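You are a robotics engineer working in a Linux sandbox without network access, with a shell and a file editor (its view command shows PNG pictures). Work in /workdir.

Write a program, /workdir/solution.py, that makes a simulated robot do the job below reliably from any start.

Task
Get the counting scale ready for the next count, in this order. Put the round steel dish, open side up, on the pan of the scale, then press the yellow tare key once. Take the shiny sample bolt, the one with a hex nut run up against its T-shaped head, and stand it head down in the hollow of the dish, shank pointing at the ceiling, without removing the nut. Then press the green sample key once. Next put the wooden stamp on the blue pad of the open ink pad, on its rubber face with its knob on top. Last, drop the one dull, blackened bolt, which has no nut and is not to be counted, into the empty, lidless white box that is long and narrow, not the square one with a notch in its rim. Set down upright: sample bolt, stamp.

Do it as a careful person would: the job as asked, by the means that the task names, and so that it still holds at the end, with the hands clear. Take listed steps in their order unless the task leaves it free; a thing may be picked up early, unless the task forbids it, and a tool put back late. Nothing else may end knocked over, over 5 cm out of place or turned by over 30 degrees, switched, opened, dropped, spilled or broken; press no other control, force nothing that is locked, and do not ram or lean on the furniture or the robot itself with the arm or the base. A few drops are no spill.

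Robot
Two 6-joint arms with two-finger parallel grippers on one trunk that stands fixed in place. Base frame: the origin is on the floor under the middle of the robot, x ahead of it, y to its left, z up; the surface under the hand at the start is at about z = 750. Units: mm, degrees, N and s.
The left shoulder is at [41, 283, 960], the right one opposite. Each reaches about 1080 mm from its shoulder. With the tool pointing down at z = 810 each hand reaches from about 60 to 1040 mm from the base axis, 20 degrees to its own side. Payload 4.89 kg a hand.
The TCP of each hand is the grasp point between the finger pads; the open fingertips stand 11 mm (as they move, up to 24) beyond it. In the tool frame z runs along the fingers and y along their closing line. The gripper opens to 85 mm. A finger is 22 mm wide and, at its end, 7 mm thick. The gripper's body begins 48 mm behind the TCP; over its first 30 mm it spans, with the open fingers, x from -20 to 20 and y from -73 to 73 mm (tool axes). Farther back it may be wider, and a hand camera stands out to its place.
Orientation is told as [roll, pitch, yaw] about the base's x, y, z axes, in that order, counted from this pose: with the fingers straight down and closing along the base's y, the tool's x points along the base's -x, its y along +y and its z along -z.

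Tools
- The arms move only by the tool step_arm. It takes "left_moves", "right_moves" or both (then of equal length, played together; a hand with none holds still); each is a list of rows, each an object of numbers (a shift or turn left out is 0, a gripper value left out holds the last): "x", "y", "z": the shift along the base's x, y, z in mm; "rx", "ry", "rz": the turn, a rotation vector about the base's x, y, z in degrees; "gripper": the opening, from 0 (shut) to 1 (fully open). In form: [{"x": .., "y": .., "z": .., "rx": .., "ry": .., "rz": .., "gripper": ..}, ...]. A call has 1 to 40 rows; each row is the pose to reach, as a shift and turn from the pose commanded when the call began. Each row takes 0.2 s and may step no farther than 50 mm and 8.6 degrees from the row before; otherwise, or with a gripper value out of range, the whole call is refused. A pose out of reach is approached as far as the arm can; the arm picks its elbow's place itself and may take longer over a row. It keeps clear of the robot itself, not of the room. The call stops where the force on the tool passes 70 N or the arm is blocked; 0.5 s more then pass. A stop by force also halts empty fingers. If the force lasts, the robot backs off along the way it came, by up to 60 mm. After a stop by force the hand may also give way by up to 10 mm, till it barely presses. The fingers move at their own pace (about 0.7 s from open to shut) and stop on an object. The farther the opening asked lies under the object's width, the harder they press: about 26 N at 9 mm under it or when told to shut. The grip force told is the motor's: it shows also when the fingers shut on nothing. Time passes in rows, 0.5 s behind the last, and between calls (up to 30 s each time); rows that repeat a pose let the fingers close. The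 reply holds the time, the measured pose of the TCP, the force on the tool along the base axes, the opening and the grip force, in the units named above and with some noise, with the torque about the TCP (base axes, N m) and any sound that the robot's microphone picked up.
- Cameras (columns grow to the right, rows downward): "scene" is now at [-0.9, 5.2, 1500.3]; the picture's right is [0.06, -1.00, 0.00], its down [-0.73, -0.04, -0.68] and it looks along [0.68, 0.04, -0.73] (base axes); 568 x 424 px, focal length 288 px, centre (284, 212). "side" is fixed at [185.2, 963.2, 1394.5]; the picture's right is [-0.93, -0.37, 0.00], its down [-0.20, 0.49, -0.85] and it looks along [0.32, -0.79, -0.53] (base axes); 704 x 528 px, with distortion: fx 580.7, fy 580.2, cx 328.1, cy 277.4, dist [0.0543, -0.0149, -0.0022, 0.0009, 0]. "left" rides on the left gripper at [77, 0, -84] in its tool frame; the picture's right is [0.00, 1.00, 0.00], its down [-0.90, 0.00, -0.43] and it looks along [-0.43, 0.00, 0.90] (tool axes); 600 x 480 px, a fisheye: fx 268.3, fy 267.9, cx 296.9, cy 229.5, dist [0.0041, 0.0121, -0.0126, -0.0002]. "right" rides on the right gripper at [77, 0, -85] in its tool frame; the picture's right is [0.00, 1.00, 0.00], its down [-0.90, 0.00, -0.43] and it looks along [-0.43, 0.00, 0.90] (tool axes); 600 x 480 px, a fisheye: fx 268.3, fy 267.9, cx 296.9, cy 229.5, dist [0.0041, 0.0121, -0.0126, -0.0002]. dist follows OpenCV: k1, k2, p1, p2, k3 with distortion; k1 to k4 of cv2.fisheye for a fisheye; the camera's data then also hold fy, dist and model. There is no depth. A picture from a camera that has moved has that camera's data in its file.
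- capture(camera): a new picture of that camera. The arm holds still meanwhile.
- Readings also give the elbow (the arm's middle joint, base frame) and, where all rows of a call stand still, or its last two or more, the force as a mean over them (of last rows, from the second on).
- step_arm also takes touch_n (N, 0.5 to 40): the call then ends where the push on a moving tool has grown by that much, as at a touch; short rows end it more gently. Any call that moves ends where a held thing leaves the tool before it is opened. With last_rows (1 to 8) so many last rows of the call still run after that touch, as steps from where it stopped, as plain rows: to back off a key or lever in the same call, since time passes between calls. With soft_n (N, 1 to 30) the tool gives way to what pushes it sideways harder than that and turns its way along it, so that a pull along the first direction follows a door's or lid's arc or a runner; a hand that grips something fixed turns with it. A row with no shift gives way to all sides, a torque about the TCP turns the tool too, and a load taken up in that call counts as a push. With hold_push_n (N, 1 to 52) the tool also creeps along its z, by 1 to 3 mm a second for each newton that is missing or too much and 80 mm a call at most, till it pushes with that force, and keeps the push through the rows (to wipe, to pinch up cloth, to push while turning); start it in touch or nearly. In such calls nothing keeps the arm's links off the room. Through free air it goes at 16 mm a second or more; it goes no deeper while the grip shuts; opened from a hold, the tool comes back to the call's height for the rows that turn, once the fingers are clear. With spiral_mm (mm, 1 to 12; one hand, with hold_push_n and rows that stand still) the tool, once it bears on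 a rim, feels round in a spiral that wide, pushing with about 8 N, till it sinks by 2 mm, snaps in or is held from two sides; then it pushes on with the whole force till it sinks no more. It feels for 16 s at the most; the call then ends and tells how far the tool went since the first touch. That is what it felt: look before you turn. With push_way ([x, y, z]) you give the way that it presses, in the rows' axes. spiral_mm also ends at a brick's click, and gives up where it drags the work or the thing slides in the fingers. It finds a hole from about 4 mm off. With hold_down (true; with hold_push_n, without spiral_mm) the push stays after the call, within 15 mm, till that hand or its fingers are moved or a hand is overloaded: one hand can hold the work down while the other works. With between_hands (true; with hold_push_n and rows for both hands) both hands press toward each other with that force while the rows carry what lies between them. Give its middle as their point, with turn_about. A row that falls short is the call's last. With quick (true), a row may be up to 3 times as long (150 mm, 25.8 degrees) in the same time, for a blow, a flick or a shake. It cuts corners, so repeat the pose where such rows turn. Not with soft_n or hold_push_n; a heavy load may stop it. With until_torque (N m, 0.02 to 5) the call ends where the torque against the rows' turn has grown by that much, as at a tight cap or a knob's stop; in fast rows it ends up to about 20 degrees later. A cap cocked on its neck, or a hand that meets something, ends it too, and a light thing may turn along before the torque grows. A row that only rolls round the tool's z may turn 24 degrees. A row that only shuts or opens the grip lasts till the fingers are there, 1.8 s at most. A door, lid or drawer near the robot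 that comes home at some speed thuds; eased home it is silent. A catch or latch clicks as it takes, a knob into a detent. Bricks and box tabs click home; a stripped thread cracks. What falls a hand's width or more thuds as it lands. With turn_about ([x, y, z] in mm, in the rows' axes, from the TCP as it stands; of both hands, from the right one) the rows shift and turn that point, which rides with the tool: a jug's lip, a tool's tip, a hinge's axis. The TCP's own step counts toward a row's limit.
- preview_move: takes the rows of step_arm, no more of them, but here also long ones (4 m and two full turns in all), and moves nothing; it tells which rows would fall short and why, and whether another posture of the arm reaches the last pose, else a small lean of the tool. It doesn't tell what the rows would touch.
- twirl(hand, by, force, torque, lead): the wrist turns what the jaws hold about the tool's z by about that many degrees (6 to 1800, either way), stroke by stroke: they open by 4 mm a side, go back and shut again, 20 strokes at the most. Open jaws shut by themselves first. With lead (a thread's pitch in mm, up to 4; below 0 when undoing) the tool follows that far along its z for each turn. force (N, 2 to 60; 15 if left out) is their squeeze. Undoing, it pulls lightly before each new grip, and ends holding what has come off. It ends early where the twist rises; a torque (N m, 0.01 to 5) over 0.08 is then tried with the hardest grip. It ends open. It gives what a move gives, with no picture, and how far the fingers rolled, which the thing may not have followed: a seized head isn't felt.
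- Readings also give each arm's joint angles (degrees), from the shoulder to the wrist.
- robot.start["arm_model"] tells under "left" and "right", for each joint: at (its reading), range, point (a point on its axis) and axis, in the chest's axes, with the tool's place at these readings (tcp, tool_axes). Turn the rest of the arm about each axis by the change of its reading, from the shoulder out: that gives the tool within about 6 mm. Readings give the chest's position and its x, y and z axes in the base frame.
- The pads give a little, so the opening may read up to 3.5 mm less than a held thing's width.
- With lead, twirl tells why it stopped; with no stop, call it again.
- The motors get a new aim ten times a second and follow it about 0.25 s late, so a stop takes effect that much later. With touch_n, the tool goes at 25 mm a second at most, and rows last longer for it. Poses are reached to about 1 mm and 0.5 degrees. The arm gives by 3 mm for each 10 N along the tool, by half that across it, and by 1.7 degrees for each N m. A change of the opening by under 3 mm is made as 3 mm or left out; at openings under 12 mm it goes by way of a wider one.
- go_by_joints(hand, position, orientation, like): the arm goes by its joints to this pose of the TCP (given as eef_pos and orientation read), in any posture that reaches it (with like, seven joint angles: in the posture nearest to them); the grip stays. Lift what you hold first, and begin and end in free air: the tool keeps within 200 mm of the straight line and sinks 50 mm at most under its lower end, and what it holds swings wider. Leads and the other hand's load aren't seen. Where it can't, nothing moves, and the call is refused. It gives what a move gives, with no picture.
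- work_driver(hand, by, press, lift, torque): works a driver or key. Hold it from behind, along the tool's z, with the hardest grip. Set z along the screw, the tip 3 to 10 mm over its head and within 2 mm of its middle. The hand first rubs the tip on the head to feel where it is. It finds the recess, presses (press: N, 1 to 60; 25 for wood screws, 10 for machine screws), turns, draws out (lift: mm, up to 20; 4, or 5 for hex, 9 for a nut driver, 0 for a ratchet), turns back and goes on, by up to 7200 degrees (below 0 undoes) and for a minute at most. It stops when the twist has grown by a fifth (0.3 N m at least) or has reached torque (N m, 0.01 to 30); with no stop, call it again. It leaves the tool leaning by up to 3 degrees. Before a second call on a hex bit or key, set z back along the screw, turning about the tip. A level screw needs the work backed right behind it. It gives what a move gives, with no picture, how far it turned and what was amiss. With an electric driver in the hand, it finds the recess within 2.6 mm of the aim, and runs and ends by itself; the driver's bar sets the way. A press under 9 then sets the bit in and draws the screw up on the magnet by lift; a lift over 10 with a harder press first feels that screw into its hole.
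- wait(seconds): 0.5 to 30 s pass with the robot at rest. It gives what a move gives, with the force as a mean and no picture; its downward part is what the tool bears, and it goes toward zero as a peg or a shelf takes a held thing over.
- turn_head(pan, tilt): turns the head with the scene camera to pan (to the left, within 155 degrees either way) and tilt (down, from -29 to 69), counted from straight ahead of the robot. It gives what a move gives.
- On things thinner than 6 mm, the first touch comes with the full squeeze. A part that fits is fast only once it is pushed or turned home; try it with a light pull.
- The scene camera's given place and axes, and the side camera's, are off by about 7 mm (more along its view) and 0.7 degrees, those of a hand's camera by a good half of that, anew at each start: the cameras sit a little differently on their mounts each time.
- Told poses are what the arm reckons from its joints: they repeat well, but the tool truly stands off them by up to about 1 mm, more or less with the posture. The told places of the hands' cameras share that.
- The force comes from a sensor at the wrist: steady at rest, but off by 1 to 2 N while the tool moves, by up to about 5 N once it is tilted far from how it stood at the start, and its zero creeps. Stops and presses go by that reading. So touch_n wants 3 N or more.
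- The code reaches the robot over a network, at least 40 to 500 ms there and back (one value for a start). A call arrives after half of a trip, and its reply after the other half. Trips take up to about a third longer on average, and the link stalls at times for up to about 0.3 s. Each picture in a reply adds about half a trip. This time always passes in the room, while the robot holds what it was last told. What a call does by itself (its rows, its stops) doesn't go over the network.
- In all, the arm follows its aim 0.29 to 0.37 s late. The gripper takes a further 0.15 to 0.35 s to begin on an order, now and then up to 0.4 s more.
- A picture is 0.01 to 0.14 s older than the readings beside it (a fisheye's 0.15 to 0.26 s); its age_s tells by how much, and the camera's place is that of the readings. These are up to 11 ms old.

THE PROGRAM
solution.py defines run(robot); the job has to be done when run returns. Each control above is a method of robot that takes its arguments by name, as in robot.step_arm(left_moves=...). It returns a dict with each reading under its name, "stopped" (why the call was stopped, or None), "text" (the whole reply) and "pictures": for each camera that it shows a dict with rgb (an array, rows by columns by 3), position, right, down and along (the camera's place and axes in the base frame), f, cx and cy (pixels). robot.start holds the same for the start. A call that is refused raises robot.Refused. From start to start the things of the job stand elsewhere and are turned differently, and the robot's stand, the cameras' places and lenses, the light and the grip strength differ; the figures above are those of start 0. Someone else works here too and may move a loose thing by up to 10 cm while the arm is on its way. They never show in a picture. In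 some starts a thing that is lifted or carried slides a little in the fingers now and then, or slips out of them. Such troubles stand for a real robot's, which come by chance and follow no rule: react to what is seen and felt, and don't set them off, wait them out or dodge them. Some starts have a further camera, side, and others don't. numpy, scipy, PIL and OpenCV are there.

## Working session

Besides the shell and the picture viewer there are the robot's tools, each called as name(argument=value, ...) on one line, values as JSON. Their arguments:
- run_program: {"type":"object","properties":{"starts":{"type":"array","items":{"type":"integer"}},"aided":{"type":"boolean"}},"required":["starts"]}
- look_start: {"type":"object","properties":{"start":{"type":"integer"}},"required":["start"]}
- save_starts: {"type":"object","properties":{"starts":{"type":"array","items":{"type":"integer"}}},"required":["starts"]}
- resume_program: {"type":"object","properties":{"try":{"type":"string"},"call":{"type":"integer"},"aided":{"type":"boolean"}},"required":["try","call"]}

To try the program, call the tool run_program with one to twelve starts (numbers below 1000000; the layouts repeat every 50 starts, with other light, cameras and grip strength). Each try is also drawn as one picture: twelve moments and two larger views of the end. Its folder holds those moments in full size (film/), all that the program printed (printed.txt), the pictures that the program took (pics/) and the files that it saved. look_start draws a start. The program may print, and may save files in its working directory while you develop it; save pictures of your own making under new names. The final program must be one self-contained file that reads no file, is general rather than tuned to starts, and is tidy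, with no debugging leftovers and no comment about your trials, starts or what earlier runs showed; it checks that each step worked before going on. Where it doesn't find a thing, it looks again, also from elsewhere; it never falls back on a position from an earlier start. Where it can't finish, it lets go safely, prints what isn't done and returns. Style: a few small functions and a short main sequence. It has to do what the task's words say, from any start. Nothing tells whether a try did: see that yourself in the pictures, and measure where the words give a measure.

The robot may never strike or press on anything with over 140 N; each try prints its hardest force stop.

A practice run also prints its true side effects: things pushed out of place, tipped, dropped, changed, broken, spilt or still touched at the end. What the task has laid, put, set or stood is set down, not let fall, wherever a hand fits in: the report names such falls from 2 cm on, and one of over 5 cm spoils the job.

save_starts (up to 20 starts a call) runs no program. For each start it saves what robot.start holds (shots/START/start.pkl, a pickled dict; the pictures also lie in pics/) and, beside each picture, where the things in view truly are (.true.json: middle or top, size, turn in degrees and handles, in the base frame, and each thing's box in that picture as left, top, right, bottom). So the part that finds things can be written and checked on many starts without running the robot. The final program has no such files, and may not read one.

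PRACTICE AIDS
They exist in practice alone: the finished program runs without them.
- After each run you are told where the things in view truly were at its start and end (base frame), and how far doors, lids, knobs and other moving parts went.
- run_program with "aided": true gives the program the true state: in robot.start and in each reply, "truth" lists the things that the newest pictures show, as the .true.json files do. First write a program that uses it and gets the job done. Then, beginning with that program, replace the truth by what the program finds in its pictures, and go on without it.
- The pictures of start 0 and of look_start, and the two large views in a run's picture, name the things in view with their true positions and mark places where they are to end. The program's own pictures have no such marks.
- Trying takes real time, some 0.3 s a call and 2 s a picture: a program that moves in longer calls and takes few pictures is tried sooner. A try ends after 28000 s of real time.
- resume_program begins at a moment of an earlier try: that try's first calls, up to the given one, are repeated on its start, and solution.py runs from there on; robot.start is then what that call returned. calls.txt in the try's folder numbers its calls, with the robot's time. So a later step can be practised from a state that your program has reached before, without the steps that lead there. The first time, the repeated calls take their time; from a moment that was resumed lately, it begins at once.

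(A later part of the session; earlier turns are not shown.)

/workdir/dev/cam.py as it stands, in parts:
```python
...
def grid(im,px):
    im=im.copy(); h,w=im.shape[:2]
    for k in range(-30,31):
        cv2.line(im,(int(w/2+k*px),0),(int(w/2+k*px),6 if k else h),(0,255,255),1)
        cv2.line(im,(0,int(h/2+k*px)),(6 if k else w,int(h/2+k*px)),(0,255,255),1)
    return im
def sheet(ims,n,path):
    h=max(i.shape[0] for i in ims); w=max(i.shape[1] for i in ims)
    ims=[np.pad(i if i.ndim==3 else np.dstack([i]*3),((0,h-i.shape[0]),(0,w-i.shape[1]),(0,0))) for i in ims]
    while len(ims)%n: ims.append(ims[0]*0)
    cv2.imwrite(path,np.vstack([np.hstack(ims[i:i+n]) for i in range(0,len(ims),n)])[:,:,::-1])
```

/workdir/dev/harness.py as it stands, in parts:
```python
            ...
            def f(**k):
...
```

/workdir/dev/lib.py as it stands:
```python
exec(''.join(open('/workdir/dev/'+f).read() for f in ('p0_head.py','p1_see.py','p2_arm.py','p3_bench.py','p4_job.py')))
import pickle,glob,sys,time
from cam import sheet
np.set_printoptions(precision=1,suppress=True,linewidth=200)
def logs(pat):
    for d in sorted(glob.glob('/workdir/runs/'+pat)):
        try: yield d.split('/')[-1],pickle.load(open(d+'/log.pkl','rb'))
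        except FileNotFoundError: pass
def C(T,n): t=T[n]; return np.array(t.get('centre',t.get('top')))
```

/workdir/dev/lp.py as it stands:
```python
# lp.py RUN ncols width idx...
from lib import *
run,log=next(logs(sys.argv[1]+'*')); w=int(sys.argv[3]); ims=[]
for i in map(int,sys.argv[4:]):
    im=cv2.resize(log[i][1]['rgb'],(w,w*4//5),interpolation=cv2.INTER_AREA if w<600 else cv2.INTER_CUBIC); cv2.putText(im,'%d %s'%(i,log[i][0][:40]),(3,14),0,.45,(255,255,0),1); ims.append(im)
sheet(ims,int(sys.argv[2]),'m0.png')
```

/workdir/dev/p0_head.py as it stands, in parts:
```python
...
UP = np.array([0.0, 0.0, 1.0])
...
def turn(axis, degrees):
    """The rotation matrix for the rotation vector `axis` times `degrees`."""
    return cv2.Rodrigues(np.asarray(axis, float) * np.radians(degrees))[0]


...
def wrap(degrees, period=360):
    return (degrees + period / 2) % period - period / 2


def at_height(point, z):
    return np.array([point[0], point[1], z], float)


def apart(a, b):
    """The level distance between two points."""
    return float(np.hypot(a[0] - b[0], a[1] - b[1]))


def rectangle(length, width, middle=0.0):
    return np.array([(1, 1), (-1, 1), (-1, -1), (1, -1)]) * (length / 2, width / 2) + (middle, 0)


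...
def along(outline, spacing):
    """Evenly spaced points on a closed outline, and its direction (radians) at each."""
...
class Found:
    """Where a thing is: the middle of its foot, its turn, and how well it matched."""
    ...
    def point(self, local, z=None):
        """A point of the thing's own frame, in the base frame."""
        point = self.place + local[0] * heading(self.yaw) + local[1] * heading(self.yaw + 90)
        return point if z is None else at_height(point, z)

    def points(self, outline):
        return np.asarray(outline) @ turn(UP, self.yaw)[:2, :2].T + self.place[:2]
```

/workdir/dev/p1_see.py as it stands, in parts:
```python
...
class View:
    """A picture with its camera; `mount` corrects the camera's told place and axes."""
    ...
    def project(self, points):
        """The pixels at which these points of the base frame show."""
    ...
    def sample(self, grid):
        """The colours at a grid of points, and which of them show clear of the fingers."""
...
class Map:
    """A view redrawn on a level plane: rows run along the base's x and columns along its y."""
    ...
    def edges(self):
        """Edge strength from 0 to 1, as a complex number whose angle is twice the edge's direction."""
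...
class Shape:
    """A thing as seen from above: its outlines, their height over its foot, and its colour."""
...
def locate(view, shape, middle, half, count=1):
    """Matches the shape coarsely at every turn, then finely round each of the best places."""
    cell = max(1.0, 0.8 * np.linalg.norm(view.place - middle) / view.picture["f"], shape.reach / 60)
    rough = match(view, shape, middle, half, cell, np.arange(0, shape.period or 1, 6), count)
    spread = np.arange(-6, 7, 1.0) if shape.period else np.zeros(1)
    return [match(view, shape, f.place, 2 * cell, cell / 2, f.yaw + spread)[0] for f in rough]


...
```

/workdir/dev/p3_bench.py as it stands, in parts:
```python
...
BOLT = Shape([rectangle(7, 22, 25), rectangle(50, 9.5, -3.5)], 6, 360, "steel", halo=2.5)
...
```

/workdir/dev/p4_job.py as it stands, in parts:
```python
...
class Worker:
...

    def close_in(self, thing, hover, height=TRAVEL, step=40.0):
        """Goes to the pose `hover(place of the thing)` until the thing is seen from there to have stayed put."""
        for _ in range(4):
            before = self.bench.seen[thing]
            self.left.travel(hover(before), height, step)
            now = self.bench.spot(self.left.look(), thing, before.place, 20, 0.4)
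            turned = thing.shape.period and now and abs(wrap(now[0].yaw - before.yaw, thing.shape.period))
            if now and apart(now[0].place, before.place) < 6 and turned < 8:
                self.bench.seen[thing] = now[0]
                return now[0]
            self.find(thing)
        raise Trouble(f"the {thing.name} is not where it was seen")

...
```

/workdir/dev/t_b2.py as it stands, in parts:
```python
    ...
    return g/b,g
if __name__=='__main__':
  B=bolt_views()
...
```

```bash
cd /workdir/runs; for s in 124 150 153 160; do echo == $s; grep -B3 -A3 "STOP st\|TRUE-\|PREVIEW" 013_start$s/notes.txt | cut -c1-230 | head -40; done; echo == 124; grep -B6 -A8 "did not come" 013_start124/notes.txt | cut -c1-200; echo == 156; sed -n 9,16p 013_start156/notes.txt | cut -c1-200; grep -h "hover dish" 013*/notes.txt | grep z812
```

```text
== 124
   94 hover dish err [-0.6 -2.3] a0 z750 s0.40 spin 0 pic 5
  100 feel left False [-0.  -0.5  0.5] 
  102 took dish 4.9
  108 TRUE-SLID steel parts dish [-0.5  0.4  2. ] at [ 437. -250.  854.] tilt 4 w 3.5
  113 feel left True [-0.3 -0.2 17. ] 
  124 find dish err [-0.4 -0.2] a0 z812 s0.69 pic 7
  140 feel right True [ 0.4 -0.2 11. ] click
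--
  262 hover stamp err [-0.9 -0.8] a-1 z750 s0.81 spin 26 pic 25
  268 feel left False [-0.  -0.3  0.1] 
  270 took stamp 28.4
  275 TRUE-SLID rubber stamp [-7.  -4.  20.1] at [311. 297. 805.] tilt 9 w 27.3
  276 hover ink pad err [ 0.5 -3.5] a-1 z750 s0.60 spin 101 pic 26
  279 feel left True [-0.1 -0.6 35.6] 
  279 PRINT Trouble: the stamp did not come to rest where it should
== 150
  291 hover stamp err [ 0.4 -1.3] a0 z750 s0.75 spin -77 pic 26
  298 feel left False [ 0.2 -0.1 -0.2] 
  300 took stamp 28.5
  302 STOP stopped in row 4 (left hand): the held thing left the tool; the commanded pose is now the measured one [] [374.4, 188.7, 854.2] 0.0
  302 PRINT Trouble: stopped in row 4 (left hand): the held thing left the tool; the commanded pose is now the measured one
  321 find ink pad err [ 0.6 -1.2] a0 z750 s0.98 pic 28
  331 find stamp err [-0.  -1.3] a0 z750 s0.73 pic 30
--
  413 find blackened bolt err [ 0.1 -1.9] a-1 z750 s0.69 pic 40
  422 hover blackened bolt err [ 1.6 -0.4] a-1 z750 s0.75 spin 45 pic 41
  429 feel left False [ 1.  -0.4  0.1] 
  431 TRUE-MOVED blackened t-bolt [466.  74. 755.] 46.0 -> [468.  72. 755.] 45.0 tilt 0 hand [470.0, 74.6, 775.1]
  431 took blackened bolt 9.9
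  442 hover long white box err [-0.7 -2. ] a0 z750 s0.64 spin -4 pic 42
  448 feel left False [ 0.2 -0.2  0.4] 
== 153
  135 hover dish err [-0.6 -0.3] a0 z750 s0.40 spin 0 pic 12
  140 feel left False [-0.7  0.3  0.4] 
  142 took dish 5.1
  143 STOP stopped in row 5 (left hand): the held thing left the tool; the commanded pose is now the measured one [] [369.1, 56.0, 878.0] 0.0
  143 PRINT Trouble: stopped in row 5 (left hand): the held thing left the tool; the commanded pose is now the measured one
  144 TRUE-SLID steel parts dish [-0.2  1.3  1.6] at [370. -10. 771.] tilt 0 w 0.0
  158 find dish err [ 0.7 -0.8] a0 z750 s0.64 pic 14
  164 TRUE-MOVED steel parts dish [370. -10. 771.] 94.0 -> [387. -11. 771.] 93.0 tilt 1 hand [370.7, 74.0, 826.8]
  165 TRUE-MOVED steel parts dish [387. -11. 771.] 93.0 -> [424. -12. 771.] 92.0 tilt 0 hand [370.6, 74.1, 827.0]
  174 find dish err [ 0.7 -0.2] a0 z750 s0.63 pic 17
  180 hover dish err [0.  0.5] a0 z750 s0.42 spin 0 pic 18
  185 feel left False [0.2 0.1 0.4] 
  187 took dish 5.1
  193 TRUE-SLID steel parts dish [-0.7  0.3  2. ] at [ 437. -251.  852.] tilt 1 w 4.7
  198 feel left True [ 0.2  0.3 15.7] 
  208 find dish err [ 0.6 -1. ] a0 z812 s0.71 pic 20
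  224 STOP stopped in row 13 (right hand): the force on the tool passed its limit at 70 N (the readings are from after th ['heard: click, click'] [448.9, 145.2, 1000.3] 26.9
  224 feel right True [ 0.7  0.3 10.8] click
  248 find sample bolt err [-0.4  0.1] a0 z750 s0.58 pic 26
  258 hover sample bolt err [0.1 0.6] a-1 z750 s0.57 spin -90 pic 27
== 160
  248 sample_stands [-1.4 -0.7  0. ] 2.0 0.35 true tilt 0 pic 17
  254 sample_stands [ 4.2 -0.7  0. ] 0.0 0.46 true tilt 0 pic 18
  262 sample_stands [3.5 2.1 0. ] -2.0 0.59 true tilt 0 pic 19
  283 STOP stopped in row 12 (right hand): the force on the tool passed its limit at 70 N (the readings are from after th ['heard: click, click'] [448.0, 147.8, 1000.3] 29.7
  283 feel right True [ 0.5 -0.  10.7] click
  301 find ink pad err [1.2 1.3] a0 z750 s0.98 pic 24
  313 find stamp err [1. 1.] a0 z750 s0.78 pic 26
== 124
  262 hover stamp err [-0.9 -0.8] a-1 z750 s0.81 spin 26 pic 25
  268 feel left False [-0.  -0.3  0.1] 
  270 took stamp 28.4
  275 TRUE-SLID rubber stamp [-7.  -4.  20.1] at [311. 297. 805.] tilt 9 w 27.3
  276 hover ink pad err [ 0.5 -3.5] a-1 z750 s0.60 spin 101 pic 26
  279 feel left True [-0.1 -0.6 35.6] 
  279 PRINT Trouble: the stamp did not come to rest where it should
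  287 feel left True [ 0.   0.  64.5] 
  302 find ink pad err [ 0.1 -0.5] a-1 z750 s0.98 pic 28
  311 find stamp err [-1.2 -1.2] a0 z750 s0.91 pic 30
  318 hover stamp err [-1.2 -1.7] a0 z750 s0.82 spin 29 pic 31
  324 feel left False [0.9 0.5 0.3] 
  326 took stamp 28.4
  332 hover ink pad err [ 0.7 -2.9] a-1 z750 s0.58 spin 101 pic 32
  340 feel left True [ 0.2 -0.1 14.2] 
== 156
  124 find dish err [-0.4 -0. ] a0 z812 s0.70 pic 7
  140 feel right True [ 0.2  0.2 10.5] click
  158 find sample bolt err [-1.1  0.4] a0 z750 s0.46 pic 12
  181 find sample bolt err [-1.4 -1.1] a0 z750 s0.49 pic 15
  240 find sample bolt err [-148.9 -242. ] a171 z812 s0.42 pic 24
  272 find blackened bolt err [-0.8 -1.5] a1 z750 s0.72 pic 29
  273 PRINT Trouble: the hand has no room or no reach there
  289 find sample bolt err [-149.4 -266.3] a-178 z812 s0.36 pic 31
  177 hover dish err [ 0.8 -4. ] a0 z812 s0.46 spin -90 pic 15
  216 hover dish err [-1.4 -0.4] a0 z812 s0.45 spin -89 pic 18
  184 hover dish err [-3.3  2.7] a0 z812 s0.49 spin -90 pic 14
  206 hover dish err [-1.7  2.1] a-0 z812 s0.44 spin -90 pic 15
  173 hover dish err [-2.6  0.6] a0 z812 s0.52 spin -91 pic 14
  274 hover dish err [ 1.3 -1. ] a0 z812 s0.47 spin -89 pic 28
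  654 hover dish err [ 2.4 -2.6] a-0 z812 s0.44 spin -90 pic 74
  225 hover dish err [2.1 0.5] a0 z812 s0.44 spin -90 pic 18
  231 hover dish err [2.9 1.8] a-0 z812 s0.43 spin -90 pic 16
  295 hover dish err [-2.5  2.5] a0 z812 s0.48 spin -90 pic 26
  173 hover dish err [3.6 1.9] a-0 z812 s0.46 spin -90 pic 14
```

```bash
cd /workdir/runs; grep -n -i "click" 013_start160/calls.txt | cut -c1-500; head -c 600 013_start160/calls.txt; cd ../dev; python lp.py 013_start155 3 500 10 11 12 13 65 73
```

```text
1 1.7 s step_arm
2 4.6 s step_arm
3 6.2 s step_arm
4 8.8 s step_arm
5 10.3 s turn_head
6 11.7 s wait
7 12.1 s capture
8 16.0 s step_arm
9 18.0 s step_arm
10 19.4 s wait
11 19.8 s capture
12 24.5 s step_arm
13 25.9 s wait
14 26.3 s capture
15 28.2 s step_arm
16 29.6 s wait
17 30.0 s capture
18 33.9 s step_arm
19 35.3 s wait
20 35.7 s capture
21 38.0 s step_arm
22 39.4 s wait
23 39.8 s capture
24 42.1 s step_arm
25 43.5 s wait
26 43.9 s capture
27 46.4 s step_arm
28 48.0 s step_arm
29 52.7 s step_arm
30 54.1 s wait
31 54.5 s capture
32 59.4 s step_arm
33 60.8 s wait
34 61.2 s capture
35 63.0 s s
```

View /workdir/dev/m0.png

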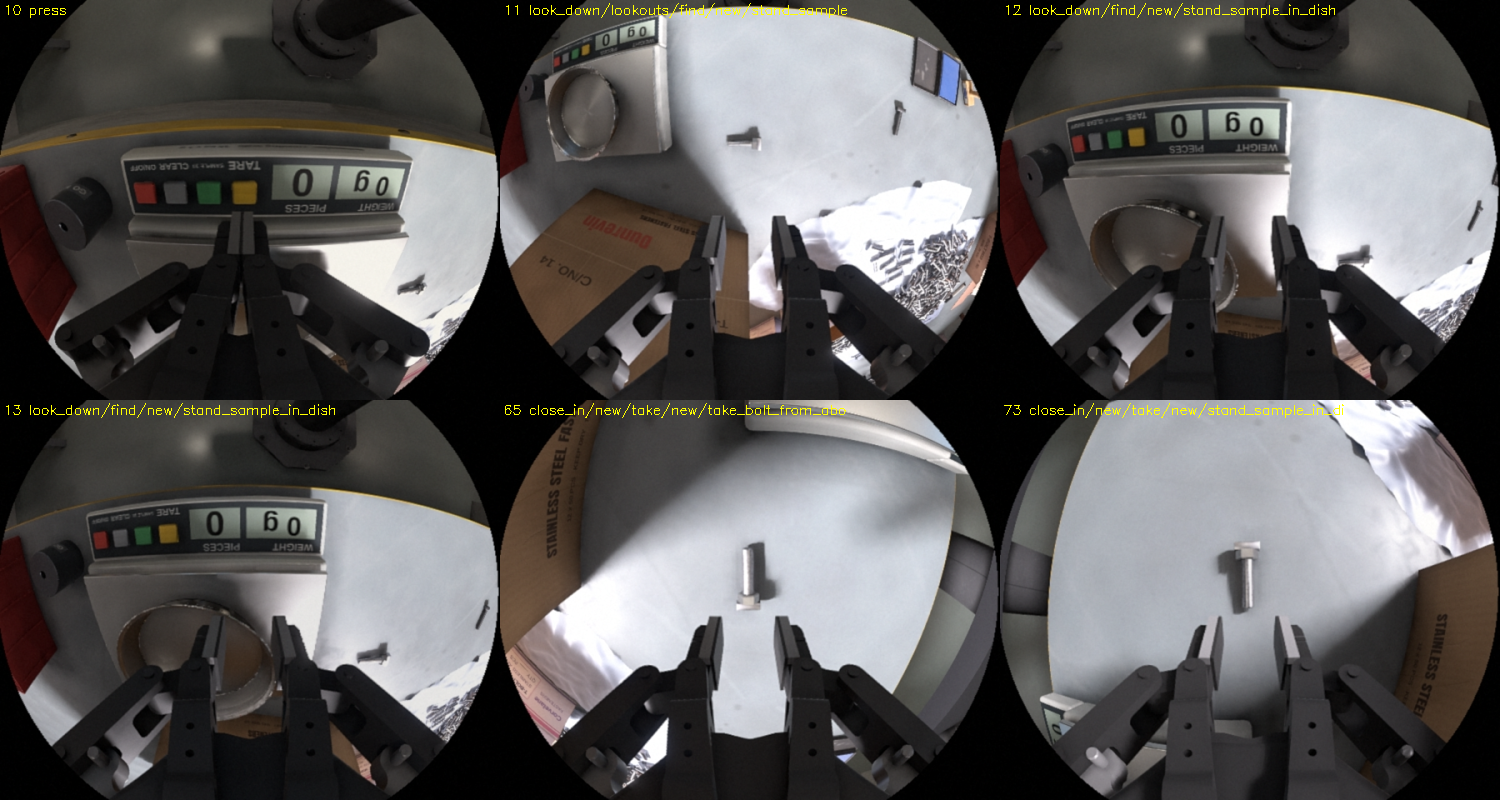

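```bash
cd /workdir/dev; cat > ds.py <<'E'
from lib import *
def bolt_set(pat='01[1-9]*'):
    out=[]
    for run,log in logs(pat):
        n={}
        for i,(c,p,m,T) in enumerate(log):
            if p.get('model')!='fisheye' or 'press' in c: continue
            v=View(p,m)
            for name,key,off in (('S','sample bolt',0),('R','blackened t-bolt',180)):
                if key not in T: continue
                t=C(T,key)
                if t[2]>760 or t[0]>700: continue
                u=v.project(t); d=apart(v.place,t); h=v.place[2]-750
                if d>0.85*h or not v.sample([[t]])[1][0,0]: continue
                kind='hover' if 'close_in' in c and 'find' not in c else 'far' if h>330 else 'near'
                if kind=='hover' and not (('sample' in c or 'bolt' in c) and d<150): continue
                if n.setdefault((name,kind),0)>=3: continue
                n[name,kind]+=1
                out.append(dict(run=run,i=i,name=name,kind=kind,v=v,true=Found(at_height(t,750),T[key]['yaw']+off),T=T))
    return out
if __name__=='__main__':
    D=bolt_set(); print(len(D))
    ims=[]
    for d in D:
        if d['name']=='S' and d['kind']!='far' and not any(x[0]==(d['run'],d['kind']) for x in ims):
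            g=[[d['true'].point((x/2,y/2))+6*UP for x in range(-90,91)] for y in range(-50,51)]
            im=np.uint8(np.clip(d['v'].sample(g)[0],0,255)); f=locate(d['v'],BOLT,d['true'].place,20,4); f=max(f,key=lambda f:f.score)
            for o in BOLT.outlines:
                q=(f.points(o)-d['true'].place[:2])@turn(UP,d['true'].yaw)[:2,:2]*2+(90,50)
                for p in along(q,6)[0]: im[int(np.clip(p[1],0,100)),int(np.clip(p[0],0,180))]=(255,0,0)
            cv2.putText(im,'%s %s %.2f'%(d['run'][9:],d['kind'],f.score),(2,10),0,.4,(0,0,255),1); ims.append(((d['run'],d['kind']),im))
    sheet([x[1] for x in ims],7,'m0.png')
E
python ds.py
```

```text
286
```

View /workdir/dev/m0.png

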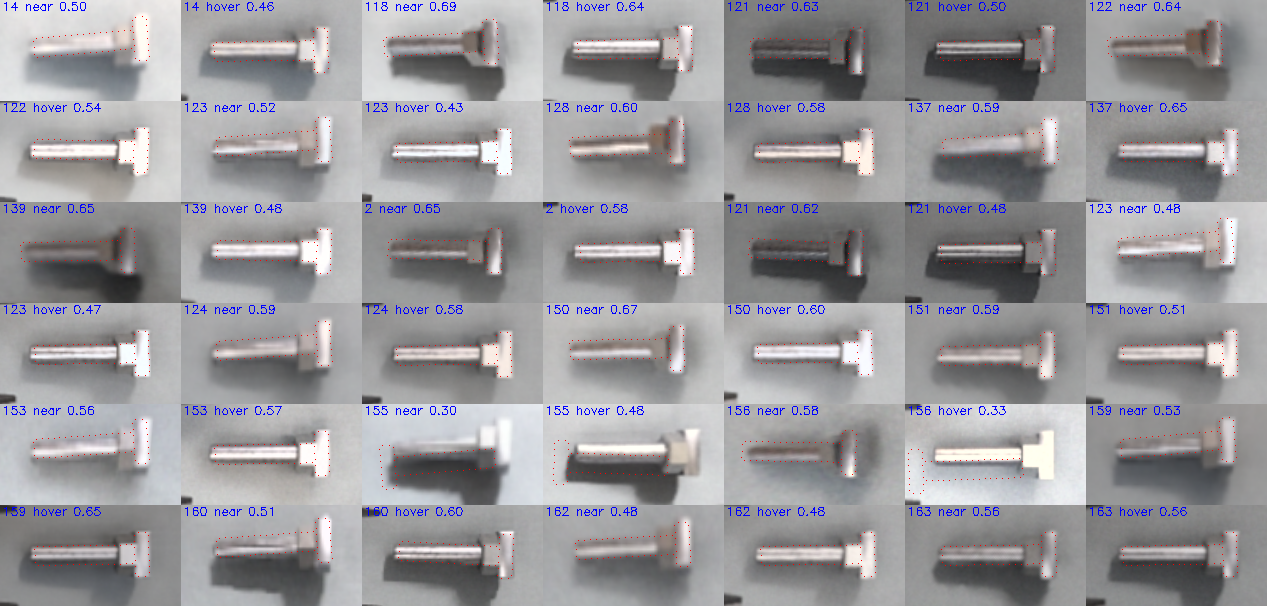

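```bash
cd /workdir/dev; cat > t4.py <<'E'
from ds import *
import ds
D=bolt_set()
def mk(k_t,k_b,lo=-0.3):
    def steel(self):
        light = np.log(cv2.GaussianBlur(self.rgb, (0, 0), max(self.blur, 1.2 / self.cell)) + 10)
        out=[]
        for w,g,o in (((0.5,-1,0.5),1000,128),((1/3,1/3,1/3),60,-100)):
            t=np.clip(o+g*(light@w),0,255); out.append((t-cv2.medianBlur(np.uint8(t),2*round(25/self.cell)+1))/g)
        return np.clip(out[0]/k_t+np.maximum(0,out[1]-0.03)/k_b,lo,1)*self.shown
    return steel
def ev(name,shape,label):
    r={}
    for d in D:
        if d['name']!=name: continue
        fs=sorted(locate(d['v'],shape,d['true'].place,20 if d['kind']=='hover' else 45,4),key=lambda f:-f.score)
        ok=lambda f:apart(f.place,d['true'].place)<6 and abs(wrap(f.yaw-d['true'].yaw))<10
        f=fs[0]
        e=(f.place-d['true'].place)@turn(UP,d['true'].yaw)
        r.setdefault(d['kind'],[]).append((ok(f),f.score,e[0],e[1],wrap(f.yaw-d['true'].yaw),d['run'][9:]))
    for k,v in sorted(r.items()):
        g=np.array([x[1:5] for x in v if x[0]])
        print(label,name,k,'bad',[x[5] for x in v if not x[0]],'of',len(v),'score min %.2f p10 %.2f med %.2f'%tuple(np.percentile(g[:,0],[0,10,50])),'bias',g[:,1:].mean(0),'sd',g[:,1:].std(0))
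def sil(*steps):
    top=[];x=-28.5
    for x1,w in steps: top+=[(x,w/2),(x1,w/2)]; x=x1
    return np.array(top+[(a,-b) for a,b in top[::-1]])
NUT=Shape([rectangle(7,22,25),rectangle(9,16,17),rectangle(41,9.5,-8)],6,360,'steel',halo=2.5)
SIL=Shape([sil((12.5,9.5),(21.5,16),(28.5,22))],7,360,'steel',halo=2.5)
if __name__=='__main__':
    ev('S',BOLT,'old'); ev('S',NUT,'nut'); ev('S',SIL,'sil'); ev('R',BOLT,'old')
    Map.steel=mk(0.022,0.25)
    ev('S',NUT,'nut+b'); ev('S',SIL,'sil+b'); ev('R',BOLT,'old+b')
E
time python t4.py
```

```text
old S far bad ['123', '139', '2', '121', '124', '124', '151', '151', '155', '155', '156', '159', '162', '163', '163'] of 63 score min 0.37 p10 0.46 med 0.56 bias [-0.6 -2.4 -1.7] sd [2.6 1.3 2. ]
old S hover bad ['155', '155', '156', '156'] of 24 score min 0.41 p10 0.46 med 0.55 bias [ 1.2  0.2 -0.6] sd [0.6 0.4 1. ]
old S near bad ['118', '122', '139', '155', '155', '155', '156', '156', '159', '162'] of 54 score min 0.41 p10 0.50 med 0.58 bias [-0.4 -1.9 -1.8] sd [1.8 2.  2.5]
nut S far bad ['118', '123', '128', '139', '2', '121', '124', '124', '150', '151', '151', '153', '155', '156', '159', '160', '162', '163', '163'] of 63 score min 0.33 p10 0.45 med 0.54 bias [-0.7 -2.4 -1.5] sd [2.2 1.1 1.7]
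nut S hover bad ['155', '155', '156', '156'] of 24 score min 0.39 p10 0.41 med 0.51 bias [ 1.7 -0.2 -0.1] sd [0.6 0.8 1.4]
nut S near bad ['118', '122', '155', '155', '155', '162'] of 54 score min 0.32 p10 0.47 med 0.55 bias [-0.3 -1.7 -1.3] sd [2.  1.8 2.6]
sil S far bad ['123', '128', '139', '2', '121', '124', '124', '151', '151', '155', '155', '156', '159', '162', '163', '163'] of 63 score min 0.40 p10 0.47 med 0.53 bias [-0.9 -2.  -1.3] sd [2.5 0.9 1.5]
sil S hover bad ['155', '155', '155', '156', '156'] of 24 score min 0.43 p10 0.44 med 0.55 bias [ 0.5  0.1 -0.3] sd [0.6 0.7 1.2]
sil S near bad ['155', '155', '155', '156', '162'] of 54 score min 0.35 p10 0.47 med 0.56 bias [-1.2 -1.5 -1.2] sd [1.9 1.6 2.6]
old R far bad ['123', '156', '160', '160'] of 63 score min 0.44 p10 0.50 med 0.61 bias [1.  0.2 0.2] sd [2.3 1.5 1.2]
old R hover bad [] of 22 score min 0.62 p10 0.66 med 0.70 bias [ 1.  -0.   0.3] sd [2.8 0.7 1. ]
old R near bad ['123', '123', '137', '123', '163', '163'] of 60 score min 0.52 p10 0.62 med 0.68 bias [0.5 0.1 0.4] sd [2.2 1.9 1.1]
nut+b S far bad ['118', '123', '128', '139', '2', '121', '124', '124', '150', '151', '151', '153', '155', '156', '159', '160', '162', '163', '163'] of 63 score min 0.37 p10 0.50 med 0.57 bias [-0.7 -2.4 -1.5] sd [2.2 1.1 1.8]
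nut+b S hover bad ['156'] of 24 score min 0.32 p10 0.41 med 0.62 bias [ 2.   0.  -0.4] sd [1.1 0.5 1.4]
nut+b S near bad ['118', '122', '155', '155', '155', '156', '162'] of 54 score min 0.34 p10 0.52 med 0.61 bias [-0.2 -1.8 -1.2] sd [2.  1.7 2.4]
sil+b S far bad ['123', '128', '139', '2', '124', '124', '151', '151', '155', '156', '159', '162', '163', '163'] of 63 score min 0.39 p10 0.50 med 0.58 bias [-0.6 -2.  -1.4] sd [2.5 1.1 1.5]
sil+b S hover bad ['155', '156'] of 24 score min 0.37 p10 0.49 med 0.65 bias [ 0.7  0.1 -0.4] sd [0.7 0.7 1.1]
sil+b S near bad ['155', '155', '155', '156'] of 54 score min 0.36 p10 0.53 med 0.62 bias [-0.8 -1.5 -1.2] sd [2.1 1.4 2.4]
old+b R far bad ['123', '156', '160', '160'] of 63 score min 0.42 p10 0.51 med 0.62 bias [1.  0.3 0.3] sd [2.4 1.5 1.6]
old+b R hover bad [] of 22 score min 0.64 p10 0.67 med 0.72 bias [ 1.  -0.   0.3] sd [2.8 0.7 1. ]
old+b R near bad ['123', '123', '137', '123', '163', '163'] of 60 score min 0.49 p10 0.64 med 0.69 bias [0.6 0.1 0.4] sd [2.2 1.8 1.1]
real	7m11.659s
user	7m10.946s
sys	0m0.780s
```

```bash
cd /workdir/dev; cat > t5.py <<'E'
from ds import *
D=[d for d in bolt_set('013_start1[56][562]') if d['name']=='S']
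ims=[]
for d in D[:22]:
    m=Map(d['v'],d['true'].place+7*UP,(35,50),0.5 if d['kind']!='far' else 0.5)
    e=m.edges(); 
    light = np.log(cv2.GaussianBlur(m.rgb, (0, 0), max(m.blur, 1.2 / m.cell)) + 10)
    f=lambda a:np.uint8(np.clip(a,0,255)); g=lambda a:np.dstack([f(a)]*3)
    rb=light@(1,0,-1); 
    im=np.vstack([f(m.rgb),g(60+190*m.steel()),g(128+1000*(rb-np.median(rb))),f(np.dstack([128+127*e.real,128+127*e.imag,128+0*e.real]))])
    im=cv2.resize(im,None,fx=.65,fy=.65,interpolation=cv2.INTER_AREA)
    cv2.putText(im,'%s %s %d'%(d['run'][9:],d['kind'],d['i']),(2,10),0,.4,(255,0,0),1); ims.append(im)
sheet(ims,11,'m0.png')
E
python t5.py
```

```text
(no output)
```

View /workdir/dev/m0.png

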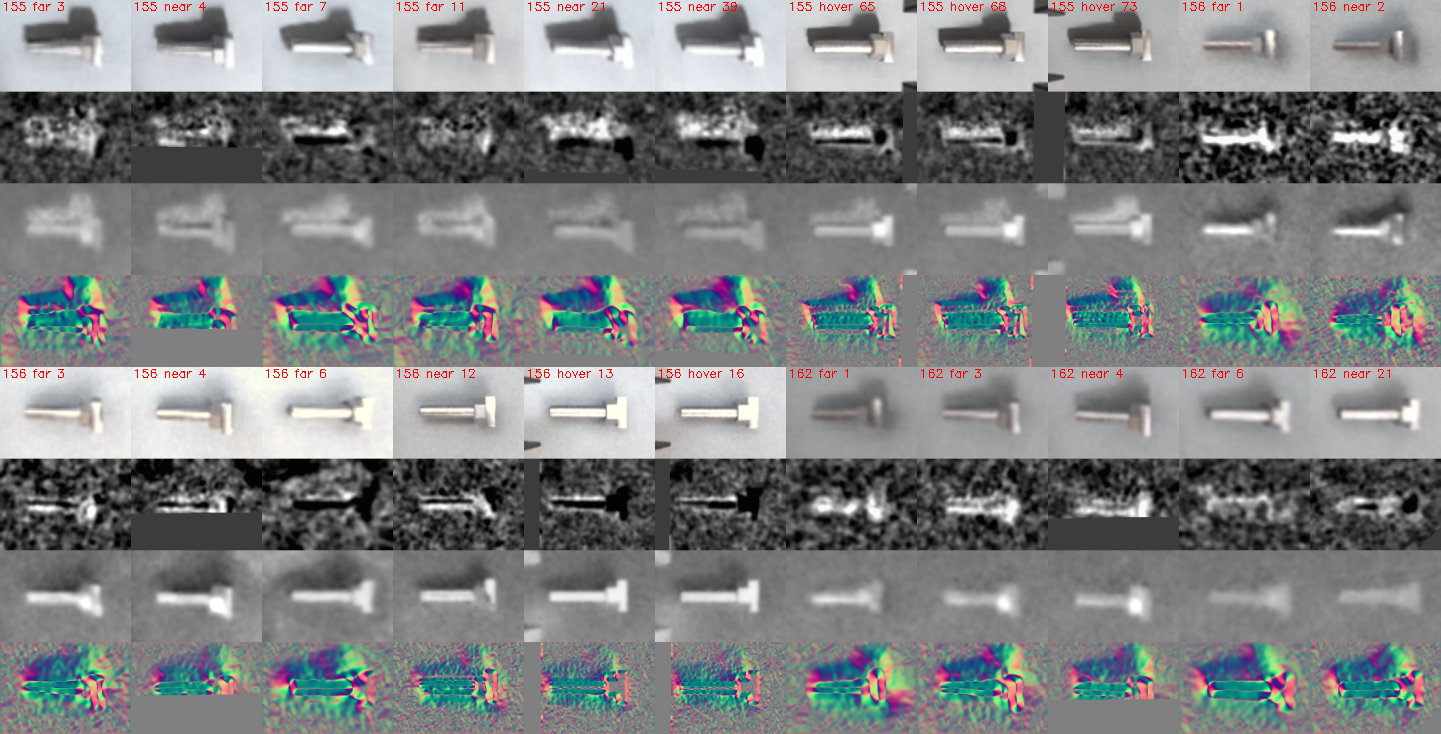

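```bash
cd /workdir/dev; cat > t6.py <<'E'
from ds import *
from scipy.optimize import minimize
D=bolt_set()
def sil(*steps):
    top=[];x=-28.5
    for x1,w in steps: top+=[(x,w/2),(x1,w/2)]; x=x1
    return np.array(top+[(a,-b) for a,b in top[::-1]])
S={'S':sil((12.5,9.5),(21.5,16),(28.5,22)),'R':sil((21.5,9.5),(28.5,22))}
X={'S':[],'R':[]}
for d in D:
    v=d['v']
    if d['kind']=='far' or apart(v.place,d['true'].place)>0.6*(v.place[2]-750): continue
    m=Map(v,d['true'].place+(8 if d['name']=='S' else 6)*UP,70,1.0)
    light=np.log(cv2.GaussianBlur(m.rgb,(0,0),max(m.blur,1.2))+10)
    F=[]
    for w,g,o in (((0.5,-1,0.5),1000,128),((1,0,-1),400,128),((1/3,1/3,1/3),60,-100)):
        t=np.clip(o+g*(light@w),0,255); F.append((t-0.5-cv2.medianBlur(np.uint8(t),51))/g)
    body=np.zeros(m.shown.shape,np.uint8); q=d['true'].points(S[d['name']])-m.grid[0,0,:2]
    cv2.fillPoly(body,[np.int32(q[:,::-1]*16)],1,shift=4)
    gap=cv2.distanceTransform(1-body,cv2.DIST_L2,3); ins=cv2.distanceTransform(body,cv2.DIST_L2,3)
    f=np.dstack([F[0],F[1],np.maximum(F[2],0),np.minimum(F[2],0)])
    X[d['name']].append((d['run'],f[(ins>1.5)&m.shown],f[(gap>4)&(gap<12)&m.shown]))
np.set_printoptions(precision=3)
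for n in 'SR':
    for r in sorted({x[0] for x in X[n]}):
        a=np.vstack([x[1] for x in X[n] if x[0]==r]); b=np.vstack([x[2] for x in X[n] if x[0]==r]); b=b[b[:,3]<-0.1]
        print(n,r[9:].ljust(4),'body',a.mean(0),'shadow',b.mean(0) if len(b) else '')
for ns in ('S','R','SR'):
    a=np.vstack([x[1] for n in ns for x in X[n]]); b=np.vstack([x[2] for n in ns for x in X[n]])
    sc=np.array([100,30,5,5])
    def loss(w): return np.logaddexp(0,-((a*sc)@w[:4]+w[4])).mean()+np.logaddexp(0,(b*sc)@w[:4]+w[4]).mean()
    o=minimize(loss,np.zeros(5)); print(ns,o.x[:4]*sc,o.x[4],o.fun)
E
time python t6.py
```

```text
S 14   body [ 0.011  0.028  0.063 -0.084] shadow [-0.002 -0.056  0.    -0.301]
S 118  body [ 0.014  0.03   0.025 -0.223] shadow [-0.001  0.009  0.    -0.505]
S 121  body [ 0.014  0.02   0.046 -0.186] shadow [ 0.003 -0.025  0.    -0.484]
S 122  body [ 0.014  0.046  0.08  -0.082] shadow [-0.002  0.03   0.    -0.281]
S 123  body [ 0.01   0.014  0.084 -0.073] shadow [ 0.001 -0.008  0.    -0.218]
S 128  body [ 0.015  0.061  0.128 -0.08 ] shadow [-0.002  0.014  0.    -0.158]
S 137  body [ 0.014  0.009  0.079 -0.139] shadow [ 0.001 -0.043  0.    -0.364]
S 139  body [ 0.014  0.018  0.113 -0.063] shadow [-0.    -0.037  0.    -0.302]
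S 2    body [ 0.015  0.035  0.11  -0.084] shadow [-0.001  0.     0.    -0.232]
S 121  body [ 0.013  0.014  0.046 -0.187] shadow [ 0.002 -0.023  0.    -0.466]
S 123  body [ 0.011  0.022  0.083 -0.08 ] shadow [ 0.001 -0.008  0.    -0.224]
S 124  body [ 0.014  0.053  0.115 -0.056] shadow [-0.002 -0.     0.    -0.243]
S 150  body [ 0.015  0.013  0.079 -0.073] shadow [ 0.    -0.008  0.    -0.18 ]
S 151  body [ 0.013  0.046  0.138 -0.036] shadow [-0.    -0.004  0.    -0.227]
S 153  body [ 0.013  0.034  0.075 -0.096] shadow [-0.002  0.012  0.    -0.188]
S 155  body [ 0.005  0.049  0.037 -0.226] shadow [ 0.002  0.022  0.    -0.687]
S 156  body [-0.     0.076  0.087 -0.05 ] shadow [ 0.    -0.026  0.    -0.151]
S 159  body [ 0.013  0.014  0.083 -0.144] shadow [ 0.001 -0.047  0.    -0.284]
S 160  body [ 0.015  0.035  0.048 -0.195] shadow [-0.002  0.     0.    -0.495]
S 162  body [ 0.01   0.042  0.122 -0.081] shadow [-0.    -0.004  0.    -0.217]
S 163  body [ 0.013  0.018  0.079 -0.104] shadow [-0.001 -0.016  0.    -0.42 ]
R 14   body [ 0.018 -0.006  0.033 -0.302] shadow [-0.002 -0.051  0.    -0.279]
R 118  body [ 0.018  0.024  0.012 -0.443] shadow [-0.002  0.005  0.    -0.335]
R 121  body [ 0.021  0.001  0.    -0.629] shadow [ 0.001 -0.02   0.    -0.464]
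R 122  body [ 0.018  0.041  0.001 -0.413] shadow [-0.002  0.017  0.    -0.209]
R 123  body [ 0.016  0.022  0.009 -0.308] shadow [-0.    -0.011  0.    -0.177]
R 128  body [ 0.019  0.022  0.008 -0.214] shadow [-0.002  0.011  0.    -0.167]
R 137  body [ 0.016  0.002  0.017 -0.386] shadow [-0.001 -0.032  0.    -0.352]
R 139  body [ 0.021  0.016  0.014 -0.204] shadow [-0.008  0.     0.    -0.173]
R 2    body [ 0.017  0.023  0.01  -0.368] shadow [-0.001  0.001  0.    -0.222]
R 121  body [ 0.021  0.002  0.    -0.567] shadow [ 0.002 -0.018  0.    -0.451]
R 123  body [ 0.016  0.019  0.01  -0.306] shadow [-0.    -0.008  0.    -0.17 ]
R 124  body [ 0.016  0.018  0.013 -0.263] shadow [-0.003  0.011  0.    -0.257]
R 150  body [ 0.015  0.018  0.001 -0.314] shadow [-0.    -0.006  0.    -0.173]
R 151  body [ 0.018  0.023  0.01  -0.257] shadow [-0.001 -0.006  0.    -0.221]
R 153  body [ 0.018  0.019  0.016 -0.167] shadow [-0.001  0.023  0.    -0.162]
R 155  body [ 0.015  0.03   0.001 -0.415] shadow [-0.002  0.023  0.    -0.498]
R 156  body [ 0.018  0.016  0.01  -0.136] shadow [-0.001 -0.029  0.    -0.142]
R 159  body [ 0.016 -0.003  0.022 -0.268] shadow [ 0.    -0.033  0.    -0.243]
R 160  body [ 0.015  0.015  0.013 -0.486] shadow [-0.     0.003  0.    -0.414]
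R 162  body [ 0.017  0.022  0.035 -0.211] shadow [ 0.    -0.004  0.    -0.206]
R 163  body [ 0.015  0.01   0.028 -0.382] shadow [-0.    -0.011  0.    -0.366]
S [491.027  66.398  34.786  -3.388] -3.7067203476358013 0.29331546348079884
R [608.666  47.778  10.887  -7.421] -5.543689929888121 0.10861249244996349
SR [507.619  65.019  26.549  -4.715] -4.029372240389982 0.2434134771719696
real	0m5.561s
user	0m5.409s
sys	0m1.262s
```

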